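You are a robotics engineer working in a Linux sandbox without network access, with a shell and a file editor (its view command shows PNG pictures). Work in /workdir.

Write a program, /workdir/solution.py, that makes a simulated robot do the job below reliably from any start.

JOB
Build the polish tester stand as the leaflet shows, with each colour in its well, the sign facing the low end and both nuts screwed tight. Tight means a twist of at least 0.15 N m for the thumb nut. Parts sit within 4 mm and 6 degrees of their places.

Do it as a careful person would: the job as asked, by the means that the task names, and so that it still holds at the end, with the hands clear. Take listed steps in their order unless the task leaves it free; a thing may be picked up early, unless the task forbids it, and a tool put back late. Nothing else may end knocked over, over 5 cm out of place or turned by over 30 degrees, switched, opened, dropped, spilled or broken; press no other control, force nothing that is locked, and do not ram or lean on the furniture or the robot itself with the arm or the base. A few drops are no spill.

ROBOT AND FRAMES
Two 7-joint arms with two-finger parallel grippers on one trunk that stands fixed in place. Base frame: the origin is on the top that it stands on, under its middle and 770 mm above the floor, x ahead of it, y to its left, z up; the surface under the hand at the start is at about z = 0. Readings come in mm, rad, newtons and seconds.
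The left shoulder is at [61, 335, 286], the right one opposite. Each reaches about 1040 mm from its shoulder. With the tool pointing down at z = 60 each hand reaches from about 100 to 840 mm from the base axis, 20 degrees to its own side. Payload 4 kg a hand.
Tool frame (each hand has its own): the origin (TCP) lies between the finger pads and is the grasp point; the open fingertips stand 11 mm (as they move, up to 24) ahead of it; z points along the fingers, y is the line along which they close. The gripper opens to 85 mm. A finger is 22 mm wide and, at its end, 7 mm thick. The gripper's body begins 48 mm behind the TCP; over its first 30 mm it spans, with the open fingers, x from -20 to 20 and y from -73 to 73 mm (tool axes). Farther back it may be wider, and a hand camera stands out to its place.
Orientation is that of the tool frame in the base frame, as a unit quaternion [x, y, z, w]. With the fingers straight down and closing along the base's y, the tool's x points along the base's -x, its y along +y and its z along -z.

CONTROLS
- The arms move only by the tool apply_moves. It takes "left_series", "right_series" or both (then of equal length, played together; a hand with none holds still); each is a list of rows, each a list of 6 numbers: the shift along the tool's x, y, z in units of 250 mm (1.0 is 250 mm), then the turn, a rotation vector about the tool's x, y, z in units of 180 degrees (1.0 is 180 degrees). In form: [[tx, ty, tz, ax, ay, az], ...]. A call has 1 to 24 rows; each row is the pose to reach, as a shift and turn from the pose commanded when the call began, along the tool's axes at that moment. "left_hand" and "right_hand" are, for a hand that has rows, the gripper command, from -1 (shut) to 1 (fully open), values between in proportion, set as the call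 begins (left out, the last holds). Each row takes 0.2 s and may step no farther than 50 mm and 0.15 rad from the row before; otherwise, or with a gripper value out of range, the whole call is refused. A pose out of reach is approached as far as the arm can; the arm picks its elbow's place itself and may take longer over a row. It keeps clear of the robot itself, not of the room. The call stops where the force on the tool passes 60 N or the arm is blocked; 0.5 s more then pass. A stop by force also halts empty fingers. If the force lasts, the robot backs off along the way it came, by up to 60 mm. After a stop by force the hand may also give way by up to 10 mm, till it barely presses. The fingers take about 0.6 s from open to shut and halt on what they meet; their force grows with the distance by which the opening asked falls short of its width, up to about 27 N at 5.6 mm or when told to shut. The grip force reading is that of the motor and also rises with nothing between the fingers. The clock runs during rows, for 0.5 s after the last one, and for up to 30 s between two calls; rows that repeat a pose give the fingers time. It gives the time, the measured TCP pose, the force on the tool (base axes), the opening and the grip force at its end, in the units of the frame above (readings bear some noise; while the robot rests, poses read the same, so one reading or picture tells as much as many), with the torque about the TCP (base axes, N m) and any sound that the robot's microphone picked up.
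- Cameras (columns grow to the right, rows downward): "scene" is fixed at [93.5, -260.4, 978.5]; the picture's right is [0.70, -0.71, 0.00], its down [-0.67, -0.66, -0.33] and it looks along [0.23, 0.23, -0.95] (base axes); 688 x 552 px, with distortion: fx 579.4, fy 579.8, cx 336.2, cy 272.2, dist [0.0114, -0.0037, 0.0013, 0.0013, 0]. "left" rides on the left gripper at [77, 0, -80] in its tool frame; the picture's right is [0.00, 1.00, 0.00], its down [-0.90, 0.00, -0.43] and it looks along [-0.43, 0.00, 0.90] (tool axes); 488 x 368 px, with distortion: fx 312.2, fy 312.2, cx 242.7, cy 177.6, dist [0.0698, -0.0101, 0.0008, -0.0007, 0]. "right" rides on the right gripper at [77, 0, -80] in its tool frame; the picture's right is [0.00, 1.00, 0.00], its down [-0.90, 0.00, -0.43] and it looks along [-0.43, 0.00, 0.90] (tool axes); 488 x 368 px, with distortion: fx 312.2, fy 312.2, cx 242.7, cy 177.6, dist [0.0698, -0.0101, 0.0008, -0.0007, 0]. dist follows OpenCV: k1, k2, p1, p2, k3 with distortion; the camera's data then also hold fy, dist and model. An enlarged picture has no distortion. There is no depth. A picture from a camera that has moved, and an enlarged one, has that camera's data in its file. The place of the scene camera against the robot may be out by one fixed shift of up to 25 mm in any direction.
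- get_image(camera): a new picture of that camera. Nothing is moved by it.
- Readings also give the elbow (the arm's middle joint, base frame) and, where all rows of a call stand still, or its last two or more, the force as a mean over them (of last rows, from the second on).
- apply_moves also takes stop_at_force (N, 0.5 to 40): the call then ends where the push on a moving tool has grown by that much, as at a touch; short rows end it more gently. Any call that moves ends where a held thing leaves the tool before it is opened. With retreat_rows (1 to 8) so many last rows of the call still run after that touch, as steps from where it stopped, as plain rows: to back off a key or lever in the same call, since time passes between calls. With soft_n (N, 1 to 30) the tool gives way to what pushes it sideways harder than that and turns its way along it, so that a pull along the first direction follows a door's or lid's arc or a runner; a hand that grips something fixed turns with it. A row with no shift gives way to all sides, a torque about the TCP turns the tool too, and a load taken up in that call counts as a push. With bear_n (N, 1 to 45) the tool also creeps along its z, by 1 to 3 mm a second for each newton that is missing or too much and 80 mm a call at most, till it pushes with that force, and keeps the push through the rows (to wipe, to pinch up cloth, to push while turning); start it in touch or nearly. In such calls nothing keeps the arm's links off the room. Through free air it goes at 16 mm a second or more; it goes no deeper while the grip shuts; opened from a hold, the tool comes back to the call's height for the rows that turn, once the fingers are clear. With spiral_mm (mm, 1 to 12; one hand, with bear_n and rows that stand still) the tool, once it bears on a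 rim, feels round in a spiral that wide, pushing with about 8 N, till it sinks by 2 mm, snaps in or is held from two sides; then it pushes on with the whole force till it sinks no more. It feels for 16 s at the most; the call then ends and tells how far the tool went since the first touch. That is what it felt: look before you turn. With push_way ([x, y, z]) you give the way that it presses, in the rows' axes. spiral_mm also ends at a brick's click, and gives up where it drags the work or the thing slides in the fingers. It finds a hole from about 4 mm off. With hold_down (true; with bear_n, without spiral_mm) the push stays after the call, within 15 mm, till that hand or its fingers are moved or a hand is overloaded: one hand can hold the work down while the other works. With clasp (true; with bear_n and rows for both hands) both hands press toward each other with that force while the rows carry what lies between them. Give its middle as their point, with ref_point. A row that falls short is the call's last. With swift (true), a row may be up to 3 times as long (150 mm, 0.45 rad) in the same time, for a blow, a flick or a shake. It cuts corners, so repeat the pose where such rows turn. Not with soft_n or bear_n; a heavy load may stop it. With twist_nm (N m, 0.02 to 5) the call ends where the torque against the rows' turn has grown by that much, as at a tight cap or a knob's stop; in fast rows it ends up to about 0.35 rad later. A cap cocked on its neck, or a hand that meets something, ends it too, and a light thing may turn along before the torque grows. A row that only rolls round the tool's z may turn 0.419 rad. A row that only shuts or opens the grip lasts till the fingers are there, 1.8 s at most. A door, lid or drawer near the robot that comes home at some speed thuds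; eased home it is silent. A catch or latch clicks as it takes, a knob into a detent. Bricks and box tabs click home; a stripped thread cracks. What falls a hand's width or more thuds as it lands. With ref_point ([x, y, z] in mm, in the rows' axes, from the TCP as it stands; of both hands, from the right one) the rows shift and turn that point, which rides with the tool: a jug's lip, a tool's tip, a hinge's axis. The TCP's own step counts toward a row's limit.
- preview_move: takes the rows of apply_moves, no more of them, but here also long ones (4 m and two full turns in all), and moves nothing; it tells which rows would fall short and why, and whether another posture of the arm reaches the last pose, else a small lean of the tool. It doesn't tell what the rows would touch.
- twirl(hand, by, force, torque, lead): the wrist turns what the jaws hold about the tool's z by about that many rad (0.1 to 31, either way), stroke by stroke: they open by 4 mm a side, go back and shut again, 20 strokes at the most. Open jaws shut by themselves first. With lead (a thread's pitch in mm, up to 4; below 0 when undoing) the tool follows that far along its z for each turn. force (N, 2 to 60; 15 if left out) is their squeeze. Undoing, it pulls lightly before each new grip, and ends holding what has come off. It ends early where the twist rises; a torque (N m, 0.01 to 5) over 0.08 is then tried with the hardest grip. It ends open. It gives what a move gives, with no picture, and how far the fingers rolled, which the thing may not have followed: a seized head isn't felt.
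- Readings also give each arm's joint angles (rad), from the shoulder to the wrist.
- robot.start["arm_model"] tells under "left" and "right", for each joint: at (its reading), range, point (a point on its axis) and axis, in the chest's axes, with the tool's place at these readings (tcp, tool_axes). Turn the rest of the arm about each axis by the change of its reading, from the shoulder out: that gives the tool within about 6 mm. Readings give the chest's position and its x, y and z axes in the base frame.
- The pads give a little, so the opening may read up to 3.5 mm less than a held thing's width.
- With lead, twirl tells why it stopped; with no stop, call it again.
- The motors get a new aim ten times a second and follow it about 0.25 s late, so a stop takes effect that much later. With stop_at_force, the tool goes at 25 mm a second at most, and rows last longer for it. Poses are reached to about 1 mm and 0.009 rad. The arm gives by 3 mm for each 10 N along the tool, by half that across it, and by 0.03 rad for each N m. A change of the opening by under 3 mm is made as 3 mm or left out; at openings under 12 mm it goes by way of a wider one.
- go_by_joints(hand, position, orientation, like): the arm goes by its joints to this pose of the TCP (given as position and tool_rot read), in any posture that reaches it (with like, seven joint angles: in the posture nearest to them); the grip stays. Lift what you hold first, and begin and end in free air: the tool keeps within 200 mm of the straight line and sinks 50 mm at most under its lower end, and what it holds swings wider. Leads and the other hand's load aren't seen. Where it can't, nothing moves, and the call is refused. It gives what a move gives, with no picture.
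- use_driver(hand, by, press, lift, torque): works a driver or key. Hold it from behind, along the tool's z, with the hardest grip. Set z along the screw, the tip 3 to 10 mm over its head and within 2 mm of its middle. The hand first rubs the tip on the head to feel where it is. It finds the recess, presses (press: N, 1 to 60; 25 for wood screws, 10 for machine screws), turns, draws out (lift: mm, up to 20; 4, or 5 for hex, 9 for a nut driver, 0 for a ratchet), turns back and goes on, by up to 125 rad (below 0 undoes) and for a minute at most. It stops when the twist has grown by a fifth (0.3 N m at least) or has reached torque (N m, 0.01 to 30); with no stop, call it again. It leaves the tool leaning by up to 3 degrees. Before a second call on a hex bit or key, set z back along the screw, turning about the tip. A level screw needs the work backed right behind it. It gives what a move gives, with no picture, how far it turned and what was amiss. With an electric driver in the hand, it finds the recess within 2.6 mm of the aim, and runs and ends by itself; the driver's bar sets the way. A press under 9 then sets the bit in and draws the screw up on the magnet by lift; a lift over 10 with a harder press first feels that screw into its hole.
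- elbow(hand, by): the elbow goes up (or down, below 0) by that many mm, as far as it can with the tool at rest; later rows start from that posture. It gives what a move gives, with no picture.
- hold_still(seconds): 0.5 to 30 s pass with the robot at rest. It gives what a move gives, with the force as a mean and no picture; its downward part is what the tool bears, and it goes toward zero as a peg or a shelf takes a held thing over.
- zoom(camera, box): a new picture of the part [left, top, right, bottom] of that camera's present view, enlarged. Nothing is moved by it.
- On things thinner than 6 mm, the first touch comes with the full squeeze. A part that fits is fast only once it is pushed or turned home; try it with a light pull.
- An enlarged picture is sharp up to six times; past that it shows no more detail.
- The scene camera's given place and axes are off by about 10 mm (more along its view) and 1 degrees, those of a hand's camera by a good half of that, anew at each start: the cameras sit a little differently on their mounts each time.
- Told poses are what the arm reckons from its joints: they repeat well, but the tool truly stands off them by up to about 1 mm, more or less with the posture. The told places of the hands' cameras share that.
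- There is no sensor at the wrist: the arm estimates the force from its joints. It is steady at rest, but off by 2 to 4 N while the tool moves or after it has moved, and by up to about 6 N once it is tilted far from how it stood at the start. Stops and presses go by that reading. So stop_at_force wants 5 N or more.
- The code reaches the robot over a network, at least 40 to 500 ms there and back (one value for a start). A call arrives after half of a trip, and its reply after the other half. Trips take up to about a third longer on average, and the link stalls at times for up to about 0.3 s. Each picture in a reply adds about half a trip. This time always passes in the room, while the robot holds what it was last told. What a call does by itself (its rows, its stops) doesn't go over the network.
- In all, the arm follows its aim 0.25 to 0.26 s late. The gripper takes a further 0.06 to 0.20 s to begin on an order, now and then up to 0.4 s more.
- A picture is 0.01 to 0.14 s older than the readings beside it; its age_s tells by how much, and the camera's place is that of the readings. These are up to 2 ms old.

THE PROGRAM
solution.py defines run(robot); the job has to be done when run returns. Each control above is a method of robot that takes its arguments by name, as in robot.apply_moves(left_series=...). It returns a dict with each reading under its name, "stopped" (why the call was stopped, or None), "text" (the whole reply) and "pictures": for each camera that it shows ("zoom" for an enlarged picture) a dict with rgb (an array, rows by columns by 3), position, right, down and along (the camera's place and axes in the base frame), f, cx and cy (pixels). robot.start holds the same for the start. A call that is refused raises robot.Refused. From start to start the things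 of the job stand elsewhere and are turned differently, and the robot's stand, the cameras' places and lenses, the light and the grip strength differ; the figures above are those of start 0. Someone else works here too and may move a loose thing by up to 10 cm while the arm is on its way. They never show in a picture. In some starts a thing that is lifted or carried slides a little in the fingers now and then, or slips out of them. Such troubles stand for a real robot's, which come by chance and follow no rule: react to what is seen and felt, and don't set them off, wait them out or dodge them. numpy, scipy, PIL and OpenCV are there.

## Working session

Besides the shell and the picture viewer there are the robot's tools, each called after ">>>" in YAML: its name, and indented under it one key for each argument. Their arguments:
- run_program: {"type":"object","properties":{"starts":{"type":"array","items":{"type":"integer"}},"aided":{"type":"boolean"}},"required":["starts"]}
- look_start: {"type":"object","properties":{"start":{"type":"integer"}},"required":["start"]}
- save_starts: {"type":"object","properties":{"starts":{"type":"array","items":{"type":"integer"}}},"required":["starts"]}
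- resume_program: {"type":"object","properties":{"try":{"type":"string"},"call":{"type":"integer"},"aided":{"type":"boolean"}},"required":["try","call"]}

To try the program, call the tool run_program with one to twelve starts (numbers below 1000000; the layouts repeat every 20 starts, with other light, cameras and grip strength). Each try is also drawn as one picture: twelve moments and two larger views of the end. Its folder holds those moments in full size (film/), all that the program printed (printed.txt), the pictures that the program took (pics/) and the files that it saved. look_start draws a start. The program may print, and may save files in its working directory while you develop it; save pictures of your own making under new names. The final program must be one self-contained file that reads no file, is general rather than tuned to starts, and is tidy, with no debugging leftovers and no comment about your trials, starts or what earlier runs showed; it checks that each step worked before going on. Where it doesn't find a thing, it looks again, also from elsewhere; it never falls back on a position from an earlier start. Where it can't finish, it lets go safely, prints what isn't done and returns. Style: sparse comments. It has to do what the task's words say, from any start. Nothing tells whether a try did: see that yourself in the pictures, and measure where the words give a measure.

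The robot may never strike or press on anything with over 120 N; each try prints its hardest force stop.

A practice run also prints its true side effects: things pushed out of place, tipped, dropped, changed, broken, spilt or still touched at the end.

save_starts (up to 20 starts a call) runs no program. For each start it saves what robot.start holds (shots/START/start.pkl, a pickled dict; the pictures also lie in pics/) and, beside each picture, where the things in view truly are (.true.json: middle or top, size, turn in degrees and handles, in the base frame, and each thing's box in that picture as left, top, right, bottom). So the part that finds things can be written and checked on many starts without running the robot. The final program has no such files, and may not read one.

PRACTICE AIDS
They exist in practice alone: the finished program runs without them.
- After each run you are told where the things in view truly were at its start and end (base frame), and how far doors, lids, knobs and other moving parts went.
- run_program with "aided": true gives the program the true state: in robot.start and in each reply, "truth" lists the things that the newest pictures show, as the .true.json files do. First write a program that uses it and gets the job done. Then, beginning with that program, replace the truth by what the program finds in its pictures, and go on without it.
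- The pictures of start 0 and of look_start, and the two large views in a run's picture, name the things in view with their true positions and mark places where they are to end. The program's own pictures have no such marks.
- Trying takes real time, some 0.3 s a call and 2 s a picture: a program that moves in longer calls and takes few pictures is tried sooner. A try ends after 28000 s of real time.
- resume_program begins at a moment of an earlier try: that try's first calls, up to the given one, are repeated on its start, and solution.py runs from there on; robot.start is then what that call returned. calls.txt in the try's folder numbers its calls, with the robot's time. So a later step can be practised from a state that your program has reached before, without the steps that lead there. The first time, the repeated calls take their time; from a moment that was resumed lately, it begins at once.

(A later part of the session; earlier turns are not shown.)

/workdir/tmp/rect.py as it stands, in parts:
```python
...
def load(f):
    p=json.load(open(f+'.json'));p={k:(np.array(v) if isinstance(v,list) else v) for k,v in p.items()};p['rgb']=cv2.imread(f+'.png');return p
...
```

>>> run_program:
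  starts: [181,182,187,190,191,192,193,194,195,196,198,199]
  aided: false

```text
start 181: the program ran to its end; ended at 1179 s after 614 calls; force stops 0; side effects: none; picture: runs/026_start181/film.png
truly, at the start (base frame, mm): tester stand base middle [380.0, -93.0, 14.0], turned 93.0 degrees; stepped side middle [405.0, -380.0, 93.0], turned -90.0 degrees; well tray middle [225.0, 150.0, 16.0], turned -86.0 degrees; stepped side middle [405.0, -435.0, 93.0], turned -90.0 degrees; well tray middle [299.0, 155.0, 16.0], turned -86.0 degrees; notched brace middle [368.0, 160.0, 26.0], turned -86.0 degrees; header sign middle [457.0, 212.0, 36.0], turned -96.0 degrees; red polish tester middle [399.0, -322.0, 44.0], turned -85.0 degrees; orange polish tester middle [461.0, -339.0, 44.0], turned 174.0 degrees; yellow polish tester middle [362.0, -237.0, 44.0], turned -4.0 degrees; green polish tester middle [494.0, -266.0, 44.0], turned -26.0 degrees; blue polish tester middle [275.0, -250.0, 44.0], turned -90.0 degrees; purple polish tester middle [273.0, -300.0, 44.0], turned -14.0 degrees; thumb nut middle [294.0, -373.0, 18.0], turned -113.0 degrees; thumb nut middle [247.0, -435.0, 18.0], turned 28.0 degrees; leaflet middle [677.0, -58.0, 133.0], turned -84.0 degrees
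truly, at the end (base frame, mm): tester stand base middle [381.0, -92.0, 14.0], turned 92.0 degrees; stepped side middle [384.0, -167.0, 99.0], turned 92.0 degrees; well tray middle [425.0, -90.0, 56.0], turned -88.0 degrees; stepped side middle [379.0, -17.0, 99.0], turned 92.0 degrees; well tray middle [373.0, -92.0, 90.0], turned -88.0 degrees; notched brace middle [356.0, -93.0, 64.0], turned -88.0 degrees; header sign middle [326.0, -94.0, 192.0], turned 92.0 degrees; red polish tester middle [427.0, -135.0, 88.0], turned -69.0 degrees; orange polish tester middle [425.0, -90.0, 88.0], turned -124.0 degrees; yellow polish tester middle [423.0, -46.0, 88.0], turned 144.0 degrees; green polish tester middle [376.0, -137.0, 122.0], turned 127.0 degrees; blue polish tester middle [374.0, -94.0, 122.0], turned -103.0 degrees; purple polish tester middle [373.0, -48.0, 122.0], turned 63.0 degrees; thumb nut middle [329.0, -169.0, 182.0], turned 46.0 degrees; thumb nut middle [324.0, -19.0, 182.0], turned -68.0 degrees; polish board middle [365.0, -340.0, 10.0], turned -90.0 degrees
tray: it slipped out of the fingers

start 182: the program ran to its end; ended at 1600 s after 714 calls; force stops 0; side effects: none; picture: runs/026_start182/film.png
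truly, at the start (base frame, mm): tester stand base middle [317.0, 45.0, 14.0], turned 156.0 degrees; stepped side middle [355.0, -280.0, 93.0], turned -90.0 degrees; well tray middle [189.0, 298.0, 16.0], turned -63.0 degrees; stepped side middle [355.0, -335.0, 93.0], turned -90.0 degrees; well tray middle [296.0, 320.0, 16.0], turned -75.0 degrees; notched brace middle [350.0, 308.0, 26.0], turned -84.0 degrees; header sign middle [420.0, 315.0, 36.0], turned -84.0 degrees; red polish tester middle [411.0, -187.0, 44.0], turned -122.0 degrees; orange polish tester middle [210.0, -227.0, 44.0], turned -99.0 degrees; yellow polish tester middle [300.0, -150.0, 44.0], turned -90.0 degrees; green polish tester middle [401.0, -245.0, 44.0], turned -84.0 degrees; blue polish tester middle [225.0, -150.0, 44.0], turned -90.0 degrees; purple polish tester middle [300.0, -210.0, 44.0], turned -90.0 degrees; thumb nut middle [225.0, -287.0, 18.0], turned -100.0 degrees; thumb nut middle [220.0, -335.0, 18.0], turned -90.0 degrees; polish board middle [315.0, -240.0, 10.0], turned -90.0 degrees
truly, at the end (base frame, mm): tester stand base middle [317.0, 45.0, 14.0], turned 156.0 degrees; stepped side middle [384.0, 15.0, 99.0], turned 156.0 degrees; well tray middle [313.0, 37.0, 90.0], turned 157.0 degrees; stepped side middle [249.0, 75.0, 99.0], turned 156.0 degrees; well tray middle [334.0, 83.0, 56.0], turned -24.0 degrees; notched brace middle [306.0, 21.0, 64.0], turned -24.0 degrees; header sign middle [294.0, -5.0, 192.0], turned 156.0 degrees; red polish tester middle [375.0, 67.0, 88.0], turned 48.0 degrees; orange polish tester middle [335.0, 84.0, 88.0], turned 43.0 degrees; yellow polish tester middle [294.0, 101.0, 88.0], turned 7.0 degrees; green polish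 tester middle [355.0, 18.0, 122.0], turned 116.0 degrees; blue polish tester middle [314.0, 36.0, 122.0], turned 52.0 degrees; purple polish tester middle [273.0, 55.0, 122.0], turned 81.0 degrees; thumb nut middle [227.0, 25.0, 182.0], turned 12.0 degrees; thumb nut middle [361.0, -35.0, 182.0], turned 1.0 degrees; polish board middle [315.0, -240.0, 10.0], turned -90.0 degrees
nut: it doesn't look as expected
nut: the right arm stopped: it fell short
nut: it slipped out of the fingers
nut: it isn't on its stud
nut: it slipped out of the fingers

start 187: the program ran to its end; ended at 1011 s after 558 calls; force stops 0; side effects: none; picture: runs/026_start187/film.png
truly, at the start (base frame, mm): tester stand base middle [326.0, 51.0, 14.0], turned 24.0 degrees; stepped side middle [363.0, -278.0, 93.0], turned -88.0 degrees; well tray middle [197.0, 318.0, 16.0], turned -91.0 degrees; stepped side middle [365.0, -333.0, 93.0], turned -88.0 degrees; well tray middle [271.0, 317.0, 16.0], turned -91.0 degrees; notched brace middle [341.0, 315.0, 26.0], turned -91.0 degrees; header sign middle [412.0, 313.0, 36.0], turned -91.0 degrees; red polish tester middle [327.0, -243.0, 44.0], turned -167.0 degrees; orange polish tester middle [251.0, -207.0, 44.0], turned 113.0 degrees; yellow polish tester middle [444.0, -194.0, 44.0], turned 144.0 degrees; green polish tester middle [290.0, -155.0, 44.0], turned 14.0 degrees; blue polish tester middle [228.0, -153.0, 44.0], turned -88.0 degrees; purple polish tester middle [432.0, -138.0, 44.0], turned 120.0 degrees; thumb nut middle [226.0, -268.0, 18.0], turned -99.0 degrees; polish board middle [322.0, -239.0, 10.0], turned -88.0 degrees; leaflet middle [596.0, 59.0, 133.0], turned -89.0 degrees
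truly, at the end (base frame, mm): tester stand base middle [326.0, 51.0, 14.0], turned 24.0 degrees; stepped side middle [258.0, 21.0, 99.0], turned 24.0 degrees; well tray middle [343.0, 11.0, 56.0], turned -156.0 degrees; stepped side middle [394.0, 80.0, 99.0], turned 24.0 degrees; well tray middle [322.0, 58.0, 90.0], turned -156.0 degrees; notched brace middle [315.0, 74.0, 64.0], turned 24.0 degrees; header sign middle [303.0, 101.0, 192.0], turned 24.0 degrees; red polish tester middle [302.0, -6.0, 88.0], turned -142.0 degrees; orange polish tester middle [344.0, 11.0, 88.0], turned 108.0 degrees; yellow polish tester middle [385.0, 30.0, 88.0], turned -176.0 degrees; green polish tester middle [281.0, 41.0, 122.0], turned 158.0 degrees; blue polish tester middle [322.0, 57.0, 122.0], turned -109.0 degrees; purple polish tester middle [363.0, 75.0, 122.0], turned 159.0 degrees; thumb nut middle [372.0, 131.0, 182.0], turned -115.0 degrees; thumb nut middle [236.0, 71.0, 182.0], turned -122.0 degrees; hair roller middle [300.0, -604.0, 133.0], turned -180.0 degrees

start 190: the program ran to its end; ended at 3671 s after 1502 calls; force stops 0; side effects: none; picture: runs/026_start190/film.png
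truly, at the start (base frame, mm): tester stand base middle [269.0, 41.0, 14.0], turned 28.0 degrees; stepped side middle [365.0, -277.0, 93.0], turned -85.0 degrees; well tray middle [182.0, 286.0, 16.0], turned -91.0 degrees; stepped side middle [370.0, -332.0, 93.0], turned -85.0 degrees; well tray middle [271.0, 304.0, 16.0], turned -101.0 degrees; notched brace middle [326.0, 285.0, 26.0], turned -91.0 degrees; header sign middle [411.0, 337.0, 36.0], turned -107.0 degrees; red polish tester middle [374.0, -146.0, 44.0], turned -85.0 degrees; orange polish tester middle [230.0, -218.0, 44.0], turned -85.0 degrees; yellow polish tester middle [300.0, -152.0, 44.0], turned -85.0 degrees; green polish tester middle [424.0, -175.0, 44.0], turned -91.0 degrees; blue polish tester middle [356.0, -211.0, 44.0], turned 87.0 degrees; purple polish tester middle [432.0, -232.0, 44.0], turned 85.0 degrees; thumb nut middle [216.0, -178.0, 18.0], turned 5.0 degrees; thumb nut middle [213.0, -362.0, 18.0], turned 100.0 degrees; leaflet middle [624.0, 26.0, 133.0], turned -84.0 degrees
truly, at the end (base frame, mm): tester stand base middle [269.0, 41.0, 14.0], turned 28.0 degrees; stepped side middle [204.0, 6.0, 99.0], turned 28.0 degrees; well tray middle [265.0, 48.0, 90.0], turned -152.0 degrees; stepped side middle [334.0, 75.0, 99.0], turned 28.0 degrees; well tray middle [290.0, 2.0, 56.0], turned -152.0 degrees; notched brace middle [256.0, 63.0, 64.0], turned 28.0 degrees; header sign middle [242.0, 89.0, 192.0], turned 28.0 degrees; red polish tester middle [250.0, -21.0, 88.0], turned -87.0 degrees; orange polish tester middle [290.0, 1.0, 88.0], turned -42.0 degrees; yellow polish tester middle [330.0, 22.0, 88.0], turned -147.0 degrees; green polish tester middle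 [225.0, 27.0, 122.0], turned -33.0 degrees; blue polish tester middle [264.0, 47.0, 122.0], turned 112.0 degrees; purple polish tester middle [305.0, 68.0, 122.0], turned 72.0 degrees; thumb nut middle [216.0, -178.0, 18.0], turned 5.0 degrees; leaflet middle [624.0, 26.0, 133.0], turned -84.0 degrees; polish board middle [322.0, -241.0, 10.0], turned -85.0 degrees
nut: it slipped out of the fingers
nut: it isn't on its stud
nut: it wasn't found
nut: it wasn't found
nut: it wasn't found
nut: it wasn't found
nut: it wasn't found
nut: it wasn't found
nut: it wasn't found
nut: it wasn't found
nut: it wasn't found
nut: it wasn't found
nut: it wasn't found
nut: it wasn't found
nut: it wasn't found
nut: it wasn't found
nut: it wasn't found
nut: it wasn't found
nut: it wasn't found
nut: it wasn't found
nut: it wasn't found
nut: it wasn't found
nut: it wasn't found
nut: it wasn't found
nut: it wasn't found
nut: it wasn't found
nut: it wasn't found
Stopped: too many attempts for the nut. Not fitted: nut, nut.

start 191: the program ran to its end; ended at 1297 s after 671 calls; force stops 0; side effects: none; picture: runs/026_start191/film.png
truly, at the start (base frame, mm): tester stand base middle [333.0, -105.0, 14.0], turned -77.0 degrees; stepped side middle [351.0, -427.0, 93.0], turned -86.0 degrees; well tray middle [197.0, 176.0, 16.0], turned -93.0 degrees; stepped side middle [355.0, -482.0, 93.0], turned -86.0 degrees; well tray middle [271.0, 172.0, 16.0], turned -93.0 degrees; notched brace middle [341.0, 169.0, 26.0], turned -93.0 degrees; header sign middle [412.0, 165.0, 36.0], turned -93.0 degrees; red polish tester middle [351.0, -288.0, 44.0], turned 109.0 degrees; orange polish tester middle [216.0, -367.0, 44.0], turned -86.0 degrees; yellow polish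 tester middle [286.0, -302.0, 44.0], turned -86.0 degrees; green polish tester middle [365.0, -356.0, 44.0], turned -86.0 degrees; blue polish tester middle [211.0, -307.0, 44.0], turned -86.0 degrees; purple polish tester middle [291.0, -361.0, 44.0], turned -86.0 degrees; thumb nut middle [225.0, -445.0, 18.0], turned -42.0 degrees; polish board middle [308.0, -390.0, 10.0], turned -86.0 degrees; hair roller middle [300.0, -754.0, 133.0], turned 180.0 degrees
truly, at the end (base frame, mm): tester stand base middle [333.0, -105.0, 14.0], turned -77.0 degrees; stepped side middle [317.0, -34.0, 99.0], turned -77.0 degrees; well tray middle [343.0, -103.0, 90.0], turned 103.0 degrees; stepped side middle [351.0, -177.0, 99.0], turned -77.0 degrees; well tray middle [292.0, -115.0, 56.0], turned -77.0 degrees; notched brace middle [359.0, -99.0, 64.0], turned -77.0 degrees; header sign middle [387.0, -92.0, 192.0], turned -77.0 degrees; red polish tester middle [282.0, -70.0, 88.0], turned -29.0 degrees; orange polish tester middle [292.0, -115.0, 88.0], turned -134.0 degrees; yellow polish tester middle [302.0, -158.0, 88.0], turned -140.0 degrees; green polish tester middle [334.0, -58.0, 122.0], turned -62.0 degrees; blue polish tester middle [343.0, -103.0, 122.0], turned 136.0 degrees; purple polish tester middle [353.0, -146.0, 122.0], turned -117.0 degrees; thumb nut middle [404.0, -164.0, 182.0], turned -104.0 degrees; thumb nut middle [370.0, -21.0, 182.0], turned 105.0 degrees; stand parts board middle [307.0, 171.0, 10.0], turned -93.0 degrees
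side: it slipped out of the fingers

start 192: the program ran to its end; ended at 951 s after 514 calls; force stops 0; side effects: none; picture: runs/026_start192/film.png
truly, at the start (base frame, mm): tester stand base middle [368.0, 103.0, 14.0], turned -5.0 degrees; stepped side middle [405.0, -230.0, 93.0], turned -90.0 degrees; well tray middle [225.0, 341.0, 16.0], turned -122.0 degrees; stepped side middle [405.0, -285.0, 93.0], turned -90.0 degrees; well tray middle [325.0, 316.0, 16.0], turned -90.0 degrees; notched brace middle [395.0, 316.0, 26.0], turned -90.0 degrees; header sign middle [460.0, 369.0, 36.0], turned 67.0 degrees; red polish tester middle [449.0, -86.0, 44.0], turned -162.0 degrees; orange polish tester middle [275.0, -160.0, 44.0], turned -90.0 degrees; yellow polish tester middle [350.0, -100.0, 44.0], turned -90.0 degrees; green polish tester middle [449.0, -191.0, 44.0], turned -179.0 degrees; blue polish tester middle [400.0, -160.0, 44.0], turned -161.0 degrees; purple polish tester middle [350.0, -160.0, 44.0], turned -90.0 degrees; thumb nut middle [304.0, -225.0, 18.0], turned 124.0 degrees; thumb nut middle [270.0, -285.0, 18.0], turned -90.0 degrees; polish board middle [365.0, -190.0, 10.0], turned -90.0 degrees
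truly, at the end (base frame, mm): tester stand base middle [369.0, 101.0, 14.0], turned -6.0 degrees; stepped side middle [295.0, 109.0, 99.0], turned -6.0 degrees; well tray middle [369.0, 109.0, 90.0], turned 174.0 degrees; stepped side middle [443.0, 93.0, 99.0], turned -6.0 degrees; well tray middle [364.0, 59.0, 56.0], turned -6.0 degrees; notched brace middle [371.0, 127.0, 64.0], turned -6.0 degrees; header sign middle [374.0, 156.0, 192.0], turned -6.0 degrees; red polish tester middle [320.0, 64.0, 88.0], turned -92.0 degrees; orange polish tester middle [363.0, 58.0, 88.0], turned -141.0 degrees; yellow polish tester middle [408.0, 53.0, 88.0], turned -66.0 degrees; green polish tester middle [324.0, 113.0, 122.0], turned 160.0 degrees; blue polish tester middle [370.0, 109.0, 122.0], turned -167.0 degrees; purple polish tester middle [413.0, 105.0, 122.0], turned -112.0 degrees; thumb nut middle [449.0, 148.0, 182.0], turned 91.0 degrees; thumb nut middle [301.0, 164.0, 182.0], turned 163.0 degrees; polish board middle [365.0, -190.0, 10.0], turned -90.0 degrees

start 193: the program ran to its end; ended at 1681 s after 774 calls; force stops 0; side effects: none; picture: runs/026_start193/film.png
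truly, at the start (base frame, mm): tester stand base middle [313.0, 47.0, 14.0], turned 91.0 degrees; stepped side middle [405.0, -230.0, 93.0], turned -90.0 degrees; well tray middle [261.0, 311.0, 16.0], turned -86.0 degrees; stepped side middle [405.0, -285.0, 93.0], turned -90.0 degrees; well tray middle [335.0, 316.0, 16.0], turned -86.0 degrees; notched brace middle [405.0, 321.0, 26.0], turned -86.0 degrees; header sign middle [476.0, 326.0, 36.0], turned -86.0 degrees; red polish tester middle [425.0, -100.0, 44.0], turned -90.0 degrees; orange polish tester middle [325.0, -94.0, 44.0], turned -166.0 degrees; yellow polish tester middle [334.0, -191.0, 44.0], turned -158.0 degrees; green polish tester middle [476.0, -138.0, 44.0], turned 45.0 degrees; blue polish tester middle [275.0, -100.0, 44.0], turned -90.0 degrees; purple polish tester middle [401.0, -167.0, 44.0], turned 67.0 degrees; thumb nut middle [280.0, -232.0, 18.0], turned -31.0 degrees; thumb nut middle [287.0, -345.0, 10.0], turned 24.0 degrees; polish board middle [365.0, -190.0, 10.0], turned -90.0 degrees
truly, at the end (base frame, mm): tester stand base middle [312.0, 47.0, 14.0], turned 91.0 degrees; stepped side middle [312.0, -27.0, 99.0], turned 91.0 degrees; well tray middle [302.0, 47.0, 90.0], turned -89.0 degrees; stepped side middle [311.0, 122.0, 99.0], turned 90.0 degrees; well tray middle [354.0, 47.0, 56.0], turned -89.0 degrees; notched brace middle [285.0, 47.0, 64.0], turned 91.0 degrees; header sign middle [257.0, 46.0, 192.0], turned 90.0 degrees; red polish tester middle [354.0, 2.0, 88.0], turned -23.0 degrees; orange polish tester middle [352.0, 47.0, 88.0], turned -75.0 degrees; yellow polish tester middle [353.0, 92.0, 88.0], turned -7.0 degrees; green polish tester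 middle [301.0, 2.0, 122.0], turned -107.0 degrees; blue polish tester middle [302.0, 46.0, 122.0], turned -45.0 degrees; purple polish tester middle [302.0, 91.0, 122.0], turned 83.0 degrees; thumb nut middle [257.0, -28.0, 182.0], turned -87.0 degrees; thumb nut middle [256.0, 121.0, 182.0], turned -12.0 degrees; white drawer unit middle [330.0, -674.0, 143.0], turned 180.0 degrees
brace: it doesn't go in from this grip
tray: it slipped out of the fingers
nut: it lies otherwise than it seemed

start 194: the program ran to its end; ended at 1337 s after 590 calls; force stops 0; side effects: none; picture: runs/026_start194/film.png
truly, at the start (base frame, mm): tester stand base middle [307.0, -99.0, 14.0], turned 1.0 degrees; stepped side middle [363.0, -426.0, 93.0], turned -90.0 degrees; well tray middle [187.0, 134.0, 16.0], turned 90.0 degrees; stepped side middle [362.0, -481.0, 93.0], turned -90.0 degrees; well tray middle [285.0, 150.0, 16.0], turned -95.0 degrees; notched brace middle [355.0, 143.0, 26.0], turned -95.0 degrees; header sign middle [448.0, 188.0, 36.0], turned -62.0 degrees; red polish tester middle [438.0, -308.0, 44.0], turned 180.0 degrees; orange polish tester middle [233.0, -355.0, 44.0], turned -90.0 degrees; yellow polish tester middle [384.0, -289.0, 44.0], turned -55.0 degrees; green polish tester middle [384.0, -378.0, 44.0], turned -124.0 degrees; blue polish tester middle [233.0, -295.0, 44.0], turned -90.0 degrees; purple polish tester middle [296.0, -387.0, 44.0], turned -110.0 degrees; thumb nut middle [204.0, -421.0, 18.0], turned -143.0 degrees; stand parts board middle [321.0, 146.0, 10.0], turned -95.0 degrees; leaflet middle [636.0, -167.0, 133.0], turned -91.0 degrees
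truly, at the end (base frame, mm): tester stand base middle [308.0, -99.0, 14.0], turned 0.0 degrees; stepped side middle [233.0, -99.0, 99.0], turned 0.0 degrees; well tray middle [308.0, -90.0, 90.0], turned 180.0 degrees; stepped side middle [382.0, -99.0, 99.0], turned 0.0 degrees; well tray middle [308.0, -142.0, 56.0], turned 0.0 degrees; notched brace middle [307.0, -73.0, 64.0], turned 180.0 degrees; header sign middle [307.0, -44.0, 192.0], turned 1.0 degrees; red polish tester middle [263.0, -142.0, 88.0], turned 104.0 degrees; orange polish tester middle [307.0, -143.0, 88.0], turned -135.0 degrees; yellow polish tester middle [353.0, -140.0, 88.0], turned -101.0 degrees; green polish tester middle [264.0, -90.0, 122.0], turned -65.0 degrees; blue polish tester middle [308.0, -91.0, 122.0], turned 119.0 degrees; purple polish tester middle [352.0, -92.0, 122.0], turned -171.0 degrees; thumb nut middle [382.0, -44.0, 182.0], turned 86.0 degrees; thumb nut middle [233.0, -44.0, 182.0], turned -11.0 degrees; stand parts board middle [321.0, 146.0, 10.0], turned -95.0 degrees

start 195: the program ran to its end; ended at 1328 s after 714 calls; force stops 0; side effects: none; picture: runs/026_start195/film.png
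truly, at the start (base frame, mm): tester stand base middle [283.0, -133.0, 14.0], turned -93.0 degrees; stepped side middle [305.0, -430.0, 93.0], turned -90.0 degrees; well tray middle [153.0, 166.0, 16.0], turned -109.0 degrees; stepped side middle [305.0, -485.0, 93.0], turned -90.0 degrees; well tray middle [223.0, 141.0, 16.0], turned -109.0 degrees; notched brace middle [289.0, 118.0, 26.0], turned -109.0 degrees; header sign middle [347.0, 118.0, 36.0], turned 77.0 degrees; red polish tester middle [366.0, -286.0, 44.0], turned 166.0 degrees; orange polish tester middle [175.0, -360.0, 44.0], turned -90.0 degrees; yellow polish tester middle [242.0, -291.0, 44.0], turned -87.0 degrees; green polish tester middle [351.0, -352.0, 44.0], turned 58.0 degrees; blue polish tester middle [175.0, -300.0, 44.0], turned -90.0 degrees; purple polish tester middle [261.0, -383.0, 44.0], turned 134.0 degrees; stand parts board middle [257.0, 129.0, 10.0], turned -109.0 degrees; leaflet middle [567.0, -220.0, 133.0], turned -94.0 degrees; white drawer unit middle [230.0, -874.0, 143.0], turned 180.0 degrees
truly, at the end (base frame, mm): tester stand base middle [283.0, -132.0, 14.0], turned -93.0 degrees; stepped side middle [286.0, -58.0, 99.0], turned -93.0 degrees; well tray middle [293.0, -131.0, 90.0], turned 87.0 degrees; stepped side middle [280.0, -205.0, 99.0], turned -93.0 degrees; well tray middle [241.0, -129.0, 56.0], turned -93.0 degrees; notched brace middle [309.0, -133.0, 64.0], turned 87.0 degrees; header sign middle [337.0, -135.0, 192.0], turned -92.0 degrees; red polish tester middle [242.0, -84.0, 88.0], turned 103.0 degrees; orange polish tester middle [240.0, -130.0, 88.0], turned 133.0 degrees; yellow polish tester middle [240.0, -174.0, 88.0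], turned -86.0 degrees; green polish tester middle [294.0, -87.0, 122.0], turned -67.0 degrees; blue polish tester middle [292.0, -132.0, 122.0], turned -167.0 degrees; purple polish tester middle [291.0, -176.0, 122.0], turned 101.0 degrees; thumb nut middle [341.0, -61.0, 182.0], turned -75.0 degrees; thumb nut middle [335.0, -208.0, 182.0], turned -112.0 degrees; stand parts board middle [257.0, 129.0, 10.0], turned -109.0 degrees
truly, parts that move: white drawer unit middle drawer slides from 0 (shut) to 250 (open) mm: 0 at the start, 0 to 0 on the way, 0 at the end
brace: it doesn't go in from this grip
nut: the fingers didn't shut on it

start 196: the program ran to its end; ended at 1862 s after 865 calls; force stops 0; side effects: none; picture: runs/026_start196/film.png
truly, at the start (base frame, mm): tester stand base middle [345.0, 96.0, 14.0], turned -112.0 degrees; stepped side middle [405.0, -230.0, 93.0], turned -90.0 degrees; well tray middle [233.0, 384.0, 16.0], turned 78.0 degrees; stepped side middle [405.0, -285.0, 93.0], turned -90.0 degrees; well tray middle [323.0, 345.0, 16.0], turned -85.0 degrees; notched brace middle [393.0, 351.0, 26.0], turned -85.0 degrees; header sign middle [467.0, 325.0, 36.0], turned 102.0 degrees; red polish tester middle [536.0, -85.0, 25.0], turned 97.0 degrees; orange polish tester middle [237.0, -152.0, 44.0], turned -72.0 degrees; yellow polish tester middle [366.0, -181.0, 44.0], turned -80.0 degrees; green polish tester middle [348.0, -101.0, 44.0], turned -172.0 degrees; blue polish tester middle [419.0, -109.0, 44.0], turned 128.0 degrees; purple polish tester middle [256.0, -90.0, 44.0], turned 125.0 degrees; thumb nut middle [291.0, -238.0, 18.0], turned -125.0 degrees; thumb nut middle [270.0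, -285.0, 18.0], turned -90.0 degrees; stand parts board middle [359.0, 348.0, 10.0], turned -85.0 degrees
truly, at the end (base frame, mm): tester stand base middle [343.0, 95.0, 14.0], turned -113.0 degrees; stepped side middle [372.0, 163.0, 99.0], turned -113.0 degrees; well tray middle [351.0, 93.0, 90.0], turned 67.0 degrees; stepped side middle [315.0, 27.0, 99.0], turned -113.0 degrees; well tray middle [303.0, 113.0, 56.0], turned 67.0 degrees; notched brace middle [367.0, 86.0, 64.0], turned 67.0 degrees; header sign middle [395.0, 75.0, 192.0], turned -112.0 degrees; red polish tester middle [322.0, 155.0, 88.0], turned -23.0 degrees; orange polish tester middle [303.0, 112.0, 88.0], turned -139.0 degrees; yellow polish tester middle [286.0, 70.0, 88.0], turned -148.0 degrees; green polish tester middle [368.0, 135.0, 122.0], turned -179.0 degrees; blue polish tester middle [352.0, 93.0, 122.0], turned -33.0 degrees; purple polish tester middle [334.0, 50.0, 122.0], turned -125.0 degrees; thumb nut middle [366.0, 6.0, 182.0], turned 113.0 degrees; thumb nut middle [423.0, 142.0, 182.0], turned 112.0 degrees; hair roller middle [250.0, -554.0, 133.0], turned -180.0 degrees
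side: it slipped out of the fingers
nut: it doesn't look as expected
nut: it slipped out of the fingers
nut: it isn't on its stud
nut: it doesn't go in from this grip
nut: it lies otherwise than it seemed
nut: it isn't on its stud

start 198: the program ran to its end; ended at 1260 s after 655 calls; force stops 0; side effects: none; picture: runs/026_start198/film.png
truly, at the start (base frame, mm): tester stand base middle [382.0, -145.0, 14.0], turned -92.0 degrees; stepped side middle [405.0, -430.0, 93.0], turned -90.0 degrees; well tray middle [247.0, 132.0, 16.0], turned 86.0 degrees; stepped side middle [405.0, -485.0, 93.0], turned -90.0 degrees; well tray middle [332.0, 78.0, 16.0], turned -88.0 degrees; notched brace middle [402.0, 80.0, 26.0], turned -88.0 degrees; header sign middle [453.0, 82.0, 36.0], turned 95.0 degrees; red polish tester middle [358.0, -292.0, 44.0], turned 155.0 degrees; orange polish tester middle [246.0, -367.0, 44.0], turned 109.0 degrees; yellow polish tester middle [442.0, -360.0, 44.0], turned -71.0 degrees; green polish tester middle [543.0, -387.0, 15.0], turned -88.0 degrees; blue polish tester middle [310.0, -310.0, 44.0], turned 178.0 degrees; purple polish tester middle [380.0, -391.0, 44.0], turned -112.0 degrees; thumb nut middle [270.0, -425.0, 18.0], turned -90.0 degrees; thumb nut middle [270.0, -485.0, 18.0], turned -90.0 degrees; hair roller middle [350.0, -754.0, 133.0], turned 180.0 degrees
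truly, at the end (base frame, mm): tester stand base middle [381.0, -145.0, 14.0], turned -92.0 degrees; stepped side middle [382.0, -71.0, 99.0], turned -91.0 degrees; well tray middle [337.0, -143.0, 56.0], turned 89.0 degrees; stepped side middle [378.0, -218.0, 99.0], turned -91.0 degrees; well tray middle [389.0, -144.0, 90.0], turned 89.0 degrees; notched brace middle [406.0, -145.0, 64.0], turned -91.0 degrees; header sign middle [435.0, -147.0, 192.0], turned -91.0 degrees; red polish tester middle [338.0, -97.0, 88.0], turned 108.0 degrees; orange polish tester middle [337.0, -144.0, 88.0], turned 19.0 degrees; yellow polish tester middle [335.0, -187.0, 88.0], turned -148.0 degrees; green polish tester middle [389.0, -99.0, 122.0], turned 44.0 degrees; blue polish tester middle [387.0, -145.0, 122.0], turned 87.0 degrees; purple polish tester middle [386.0, -189.0, 122.0], turned 97.0 degrees; thumb nut middle [437.0, -72.0, 182.0], turned 43.0 degrees; thumb nut middle [433.0, -220.0, 182.0], turned -7.0 degrees; polish board middle [365.0, -390.0, 10.0], turned -90.0 degrees
nut: the right arm stopped: it fell short

start 199: the program ran to its end; ended at 1593 s after 820 calls; force stops 0; side effects: none; picture: runs/026_start199/film.png
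truly, at the start (base frame, mm): tester stand base middle [285.0, -118.0, 14.0], turned -13.0 degrees; stepped side middle [295.0, -421.0, 93.0], turned -88.0 degrees; well tray middle [145.0, 119.0, 16.0], turned -93.0 degrees; stepped side middle [297.0, -476.0, 93.0], turned -88.0 degrees; well tray middle [219.0, 115.0, 16.0], turned -93.0 degrees; notched brace middle [289.0, 111.0, 26.0], turned -93.0 degrees; header sign middle [348.0, 154.0, 36.0], turned 80.0 degrees; red polish tester middle [282.0, -293.0, 44.0], turned 179.0 degrees; orange polish tester middle [158.0, -363.0, 44.0], turned -119.0 degrees; yellow polish tester middle [267.0, -365.0, 44.0], turned -171.0 degrees; green polish tester middle [313.0, -351.0, 44.0], turned -88.0 degrees; blue polish tester middle [233.0, -290.0, 44.0], turned -9.0 degrees; purple polish tester middle [424.0, -303.0, 15.0], turned -89.0 degrees; thumb nut middle [220.0, -340.0, 18.0], turned -151.0 degrees; leaflet middle [556.0, -165.0, 133.0], turned -90.0 degrees; white drawer unit top drawer middle [230.0, -864.0, 211.0], slid to -0.0 (shut 0.0, open 250.0)
truly, at the end (base frame, mm): tester stand base middle [287.0, -120.0, 14.0], turned -15.0 degrees; stepped side middle [215.0, -102.0, 99.0], turned -15.0 degrees; well tray middle [288.0, -112.0, 90.0], turned 165.0 degrees; stepped side middle [359.0, -139.0, 99.0], turned -15.0 degrees; well tray middle [275.0, -163.0, 56.0], turned -15.0 degrees; notched brace middle [293.0, -96.0, 64.0], turned 165.0 degrees; header sign middle [300.0, -67.0, 192.0], turned -14.0 degrees; red polish tester middle [231.0, -153.0, 88.0], turned 90.0 degrees; orange polish tester middle [276.0, -163.0, 88.0], turned -133.0 degrees; yellow polish tester middle [318.0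, -175.0, 88.0], turned 71.0 degrees; green polish tester middle [245.0, -103.0, 122.0], turned -178.0 degrees; blue polish tester middle [287.0, -113.0, 122.0], turned -82.0 degrees; purple polish tester middle [333.0, -123.0, 122.0], turned 122.0 degrees; thumb nut middle [373.0, -86.0, 182.0], turned 9.0 degrees; thumb nut middle [229.0, -49.0, 182.0], turned 137.0 degrees; stand parts board middle [255.0, 113.0, 10.0], turned -93.0 degrees
truly, parts that move: white drawer unit top drawer slides from 0 (shut) to 250 (open) mm: -0 at the start, -0 to -0 on the way, -0 at the end
brace: it doesn't go in from this grip
brace: it doesn't go in from this grip
brace: it doesn't go in from this grip
```

View /workdir/runs/026_start190/film.png

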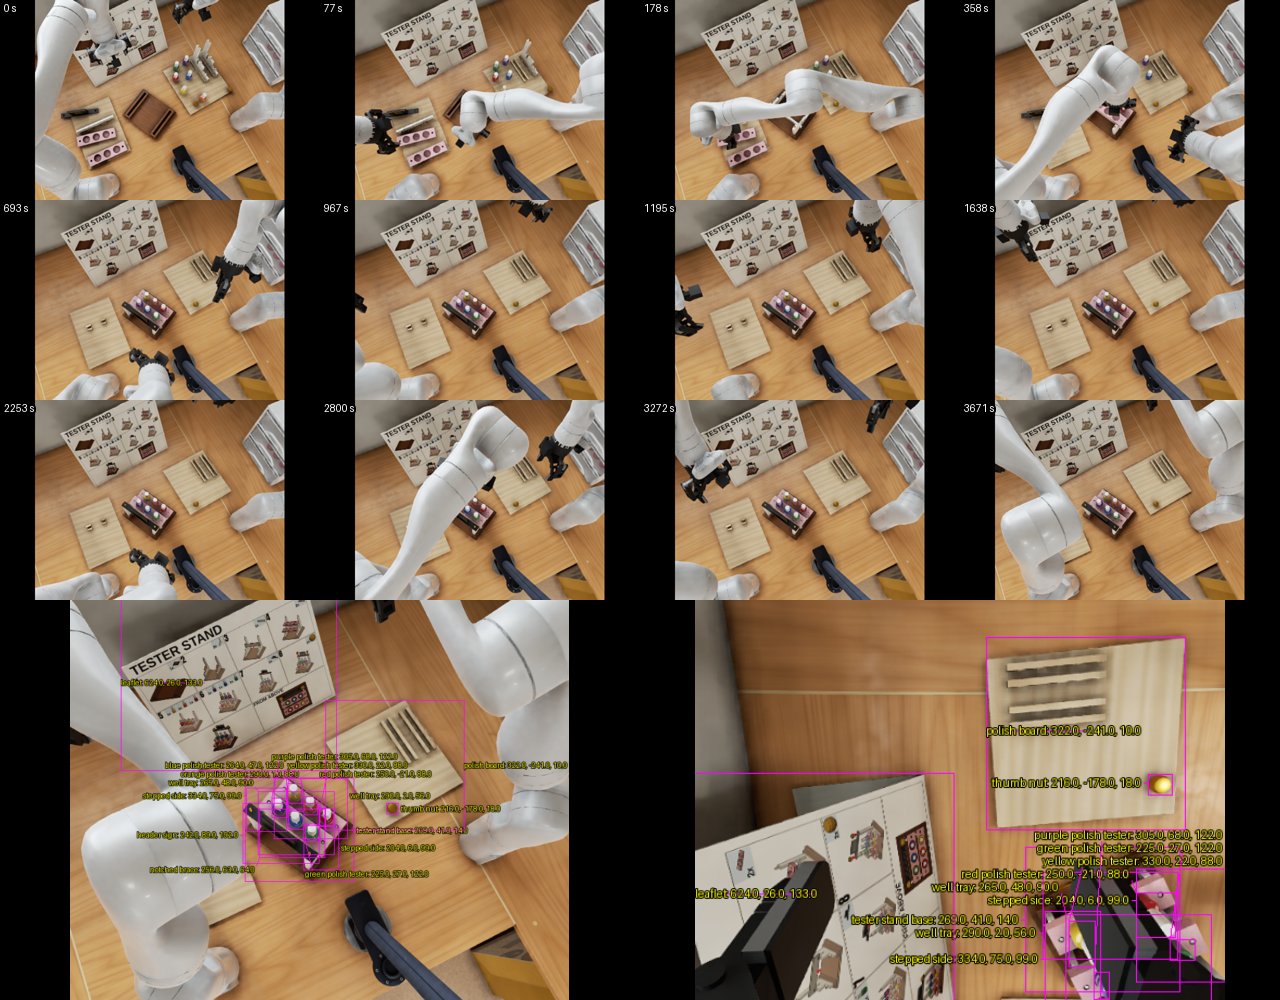

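```bash
cd /workdir && ls runs/026_start190 && ls runs/026_start190/pics | grep png | wc -l && grep -n -i "left the\|thud\|heard\|slip" runs/026_start190/calls.txt | head; sed -n 1,5p runs/026_start190/calls.txt; cp solution.py tmp/solution_026.py
```

```text
calls.txt
film
film.png
pics
printed.txt
solution.py
581
1 3.5 s go_by_joints
2 6.4 s apply_moves
3 6.5 s zoom
4 9.4 s apply_moves
5 9.5 s zoom
```

```bash
cd /workdir && awk '$2>560 && $2<800' runs/026_start190/calls.txt | tr '\n' ';' | cut -c1-6000; echo; ls runs/026_start190/pics | grep png | sed -n 95,150p | tr '\n' ' '; cat mont.py; ls runs/026_start190/film
```

```text
343 564.2 s apply_moves;344 564.3 s zoom;345 568.2 s apply_moves;346 568.3 s zoom;347 569.4 s apply_moves;348 571.5 s apply_moves;349 572.5 s apply_moves;350 573.7 s apply_moves;351 579.2 s apply_moves;352 583.8 s apply_moves;353 583.9 s zoom;354 587.3 s elbow;355 588.9 s apply_moves;356 589.0 s zoom;357 589.6 s zoom;358 592.0 s apply_moves;359 592.1 s zoom;360 592.6 s zoom;361 594.3 s apply_moves;362 596.2 s apply_moves;363 600.2 s apply_moves;364 601.5 s apply_moves;365 605.6 s apply_moves;366 607.0 s apply_moves;367 607.1 s zoom;368 607.6 s zoom;369 609.5 s apply_moves;370 610.6 s apply_moves;371 610.7 s zoom;372 611.2 s zoom;373 612.9 s apply_moves;374 614.7 s apply_moves;375 618.7 s apply_moves;376 620.0 s apply_moves;377 624.1 s apply_moves;378 625.7 s apply_moves;379 625.8 s zoom;380 626.3 s zoom;381 628.3 s apply_moves;382 629.5 s apply_moves;383 634.8 s apply_moves;384 634.9 s zoom;385 635.3 s zoom;386 637.5 s apply_moves;387 642.1 s apply_moves;388 644.7 s apply_moves;389 644.8 s zoom;390 646.3 s apply_moves;391 648.1 s apply_moves;392 648.3 s zoom;393 652.0 s apply_moves;394 654.6 s elbow;395 661.3 s go_by_joints;396 664.8 s apply_moves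;397 664.9 s zoom;398 666.4 s apply_moves;399 668.7 s elbow;400 672.1 s apply_moves;401 672.3 s zoom;402 693.3 s apply_moves;403 696.2 s apply_moves;404 696.4 s zoom;405 701.3 s apply_moves;406 701.4 s zoom;407 705.9 s apply_moves;408 706.0 s zoom;409 710.0 s go_by_joints;410 712.5 s apply_moves;411 715.2 s elbow;412 718.9 s apply_moves;413 719.0 s zoom;414 723.5 s apply_moves;415 723.7 s zoom;416 726.6 s elbow;417 730.3 s apply_moves;418 730.4 s zoom;419 735.8 s go_by_joints;420 737.7 s apply_moves;421 742.2 s apply_moves;422 742.3 s zoom;423 743.8 s apply_moves;424 751.7 s go_by_joints;425 756.0 s apply_moves;426 756.1 s zoom;427 760.3 s apply_moves;428 760.4 s zoom;429 764.2 s apply_moves;430 764.3 s zoom;431 768.5 s apply_moves;432 768.6 s zoom;433 772.3 s apply_moves;434 772.5 s zoom;435 777.0 s go_by_joints;436 779.7 s apply_moves;437 779.8 s zoom;438 783.6 s go_by_joints;439 785.8 s apply_moves;440 787.6 s apply_moves;441 787.8 s zoom;442 789.2 s apply_moves;443 792.8 s apply_moves;444 793.0 s zoom;445 796.8 s go_by_joints;446 799.5 s apply_moves;447 799.6 s zoom;

1144_zoom.png 1149_zoom.png 1152_zoom.png 1154_zoom.png 1158_zoom.png 1160_zoom.png 1162_zoom.png 1166_zoom.png 1171_zoom.png 1174_zoom.png 1178_zoom.png 1182_zoom.png 1184_zoom.png 1187_zoom.png 1190_zoom.png 1193_zoom.png 1197_zoom.png 1199_zoom.png 119_zoom.png 1203_zoom.png 1207_zoom.png 1209_zoom.png 120_zoom.png 1211_zoom.png 1213_zoom.png 1215_zoom.png 1217_zoom.png 1221_zoom.png 1224_zoom.png 1227_zoom.png 1229_zoom.png 1231_zoom.png 1233_zoom.png 1236_zoom.png 1238_zoom.png 123_zoom.png 1240_zoom.png 1242_zoom.png 1244_zoom.png 1247_zoom.png 1249_zoom.png 124_zoom.png 1255_zoom.png 1257_zoom.png 1259_zoom.png 1261_zoom.png 1264_zoom.png 1266_zoom.png 1271_zoom.png 1273_zoom.png 1275_zoom.png 1277_zoom.png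 1279_zoom.png 1281_zoom.png 1283_zoom.png 1285_zoom.png import sys
from PIL import Image,ImageDraw
out=sys.argv[1];nc=int(sys.argv[2]);fs=sys.argv[3:]
ims=[Image.open(f).convert('RGB') for f in fs]
w=max(i.width for i in ims);h=max(i.height for i in ims)
M=Image.new('RGB',(w*nc,h*((len(ims)+nc-1)//nc)))
for k,i in enumerate(ims):
    M.paste(i,((k%nc)*w,(k//nc)*h));ImageDraw.Draw(M).text(((k%nc)*w+3,(k//nc)*h+3),fs[k].split('/')[-1],fill=(0,255,255))
M.save(out)
00_0s.png
01_77s.png
02_178s.png
03_358s.png
04_693s.png
05_967s.png
06_1195s.png
07_1638s.png
08_2253s.png
09_2800s.png
10_3272s.png
11_3671s.png
```

```bash
cd /workdir && P=runs/026_start190/pics; python3 mont.py tmp/a.png 4 $P/353_zoom.png $P/356_zoom.png $P/357_zoom.png $P/359_zoom.png $P/360_zoom.png $P/367_zoom.png $P/368_zoom.png $P/371_zoom.png $P/372_zoom.png $P/379_zoom.png $P/380_zoom.png $P/384_zoom.png $P/385_zoom.png $P/389_zoom.png $P/392_zoom.png $P/397_zoom.png; awk '$1>=318 && $1<343' runs/026_start190/calls.txt | tr '\n' ';'
```

```text
318 495.1 s apply_moves;319 496.5 s apply_moves;320 499.7 s apply_moves;321 499.9 s zoom;322 502.7 s apply_moves;323 504.7 s apply_moves;324 508.6 s apply_moves;325 508.7 s zoom;326 510.9 s apply_moves;327 512.8 s apply_moves;328 514.0 s apply_moves;329 515.2 s apply_moves;330 518.9 s apply_moves;331 520.1 s apply_moves;332 524.2 s apply_moves;333 527.8 s apply_moves;334 527.9 s zoom;335 531.0 s apply_moves;336 531.2 s zoom;337 533.7 s apply_moves;338 533.8 s zoom;339 537.1 s apply_moves;340 537.3 s zoom;341 556.4 s elbow;342 559.0 s go_by_joints;Traceback (most recent call last):
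  File "/workdir/mont.py", line 4, in <module>
    ims=[Image.open(f).convert('RGB') for f in fs]
         ~~~~~~~~~~^^^
    fp = builtins.open(filename, "rb")
FileNotFoundError: [Errno 2] No such file or directory: 'runs/026_start190/pics/356_zoom.png'
```

View /workdir/tmp/a.png

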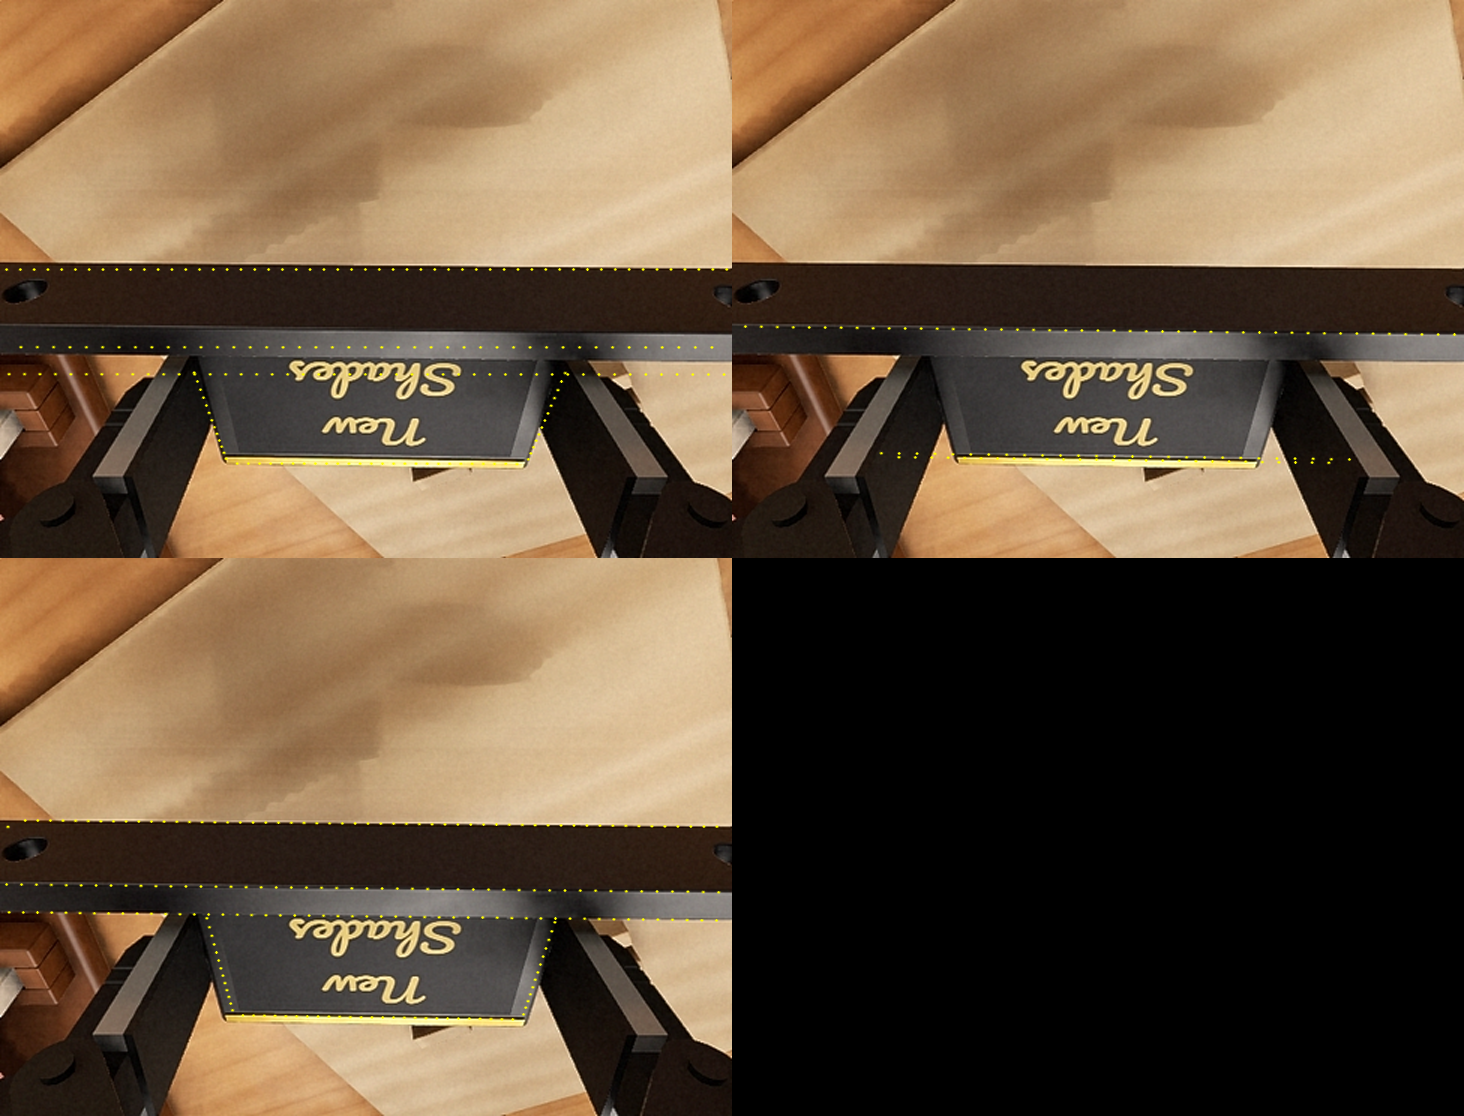

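```bash
cd /workdir && ls runs/026_start190/pics | grep png | sort -n | awk -F_ '$1>290 && $1<460' | tr '\n' ' '; echo; cat runs/026_start190/pics/353_zoom.json
```

```text
291_zoom.png 293_zoom.png 294_zoom.png 296_zoom.png 297_zoom.png 301_zoom.png 302_zoom.png 305_zoom.png 306_zoom.png 308_zoom.png 310_zoom.png 317_zoom.png 319_zoom.png 320_zoom.png 323_zoom.png 324_zoom.png 327_zoom.png 328_zoom.png 330_zoom.png 333_zoom.png 335_zoom.png 339_zoom.png 347_zoom.png 349_zoom.png 350_zoom.png 353_zoom.png 354_zoom.png 357_zoom.png 358_zoom.png 363_zoom.png 367_zoom.png 377_zoom.png 379_zoom.png 381_zoom.png 383_zoom.png 388_zoom.png 390_zoom.png 397_zoom.png 401_zoom.png 402_zoom.png 404_zoom.png 405_zoom.png 412_zoom.png 413_zoom.png 416_zoom.png 417_zoom.png 425_zoom.png 426_zoom.png 430_zoom.png 431_zoom.png 435_zoom.png 438_zoom.png 444_zoom.png 448_zoom.png 452_zoom.png 454_zoom.png 456_zoom.png 
{"position": [173.6, 50.1, 291.1], "right": [-0.4756, 0.8797, 0.0013], "down": [0.7941, 0.4288, 0.4308], "along": [0.3784, 0.2059, -0.9025], "f": 323.0, "cx": 242.3, "cy": 180.1, "age_s": 0.038}
```

```bash
cd /workdir && cat > tmp/pp.py <<'E'
# pp.py DIR first_call last_call [ncols] : montage of the pictures of a run without hooks
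import sys,glob,os,json
from PIL import Image,ImageDraw
d=sys.argv[1];a,b=int(sys.argv[2]),int(sys.argv[3]);nc=int(sys.argv[4]) if len(sys.argv)>4 else 4
calls=[l.split() for l in open(d+'/calls.txt')]
z=[(int(c[0]),c[1]) for c in calls if c[-1] in('zoom','get_image')]
fs=sorted(glob.glob(d+'/pics/*_zoom.png'),key=lambda f:int(os.path.basename(f).split('_')[0]))
print(len(z),len(fs))
sel=[(n,t,f) for (n,t),f in zip(z,fs) if a<=n<=b]
M=Image.new('RGB',(488*nc,372*((len(sel)+nc-1)//nc)))
for k,(n,t,f) in enumerate(sel):
    M.paste(Image.open(f),((k%nc)*488,(k//nc)*372));ImageDraw.Draw(M).text(((k%nc)*488+3,(k//nc)*372+3),f'{n} {t}s {os.path.basename(f)}',fill=(0,255,255))
    print(n,os.path.basename(f),json.load(open(f[:-3]+'json'))['position'])
M.save('tmp/a.png')
E
python3 tmp/pp.py runs/026_start190 318 360
```

```text
578 578
321 363_zoom.png [384.2, -290.8, 386.1]
325 367_zoom.png [158.8, -416.5, 157.7]
334 377_zoom.png [368.3, -225.2, 421.8]
336 379_zoom.png [566.8, -203.5, 367.4]
338 381_zoom.png [254.1, -7.2, 363.5]
340 383_zoom.png [292.1, -422.1, 383.1]
344 388_zoom.png [343.1, -261.5, 357.7]
346 390_zoom.png [386.0, -231.8, 164.4]
353 397_zoom.png [112.1, 14.1, 363.4]
356 401_zoom.png [108.5, 13.5, 330.4]
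357 402_zoom.png [268.7, 399.2, 338.6]
359 404_zoom.png [97.4, 8.0, 288.2]
360 405_zoom.png [268.7, 399.2, 338.6]
```

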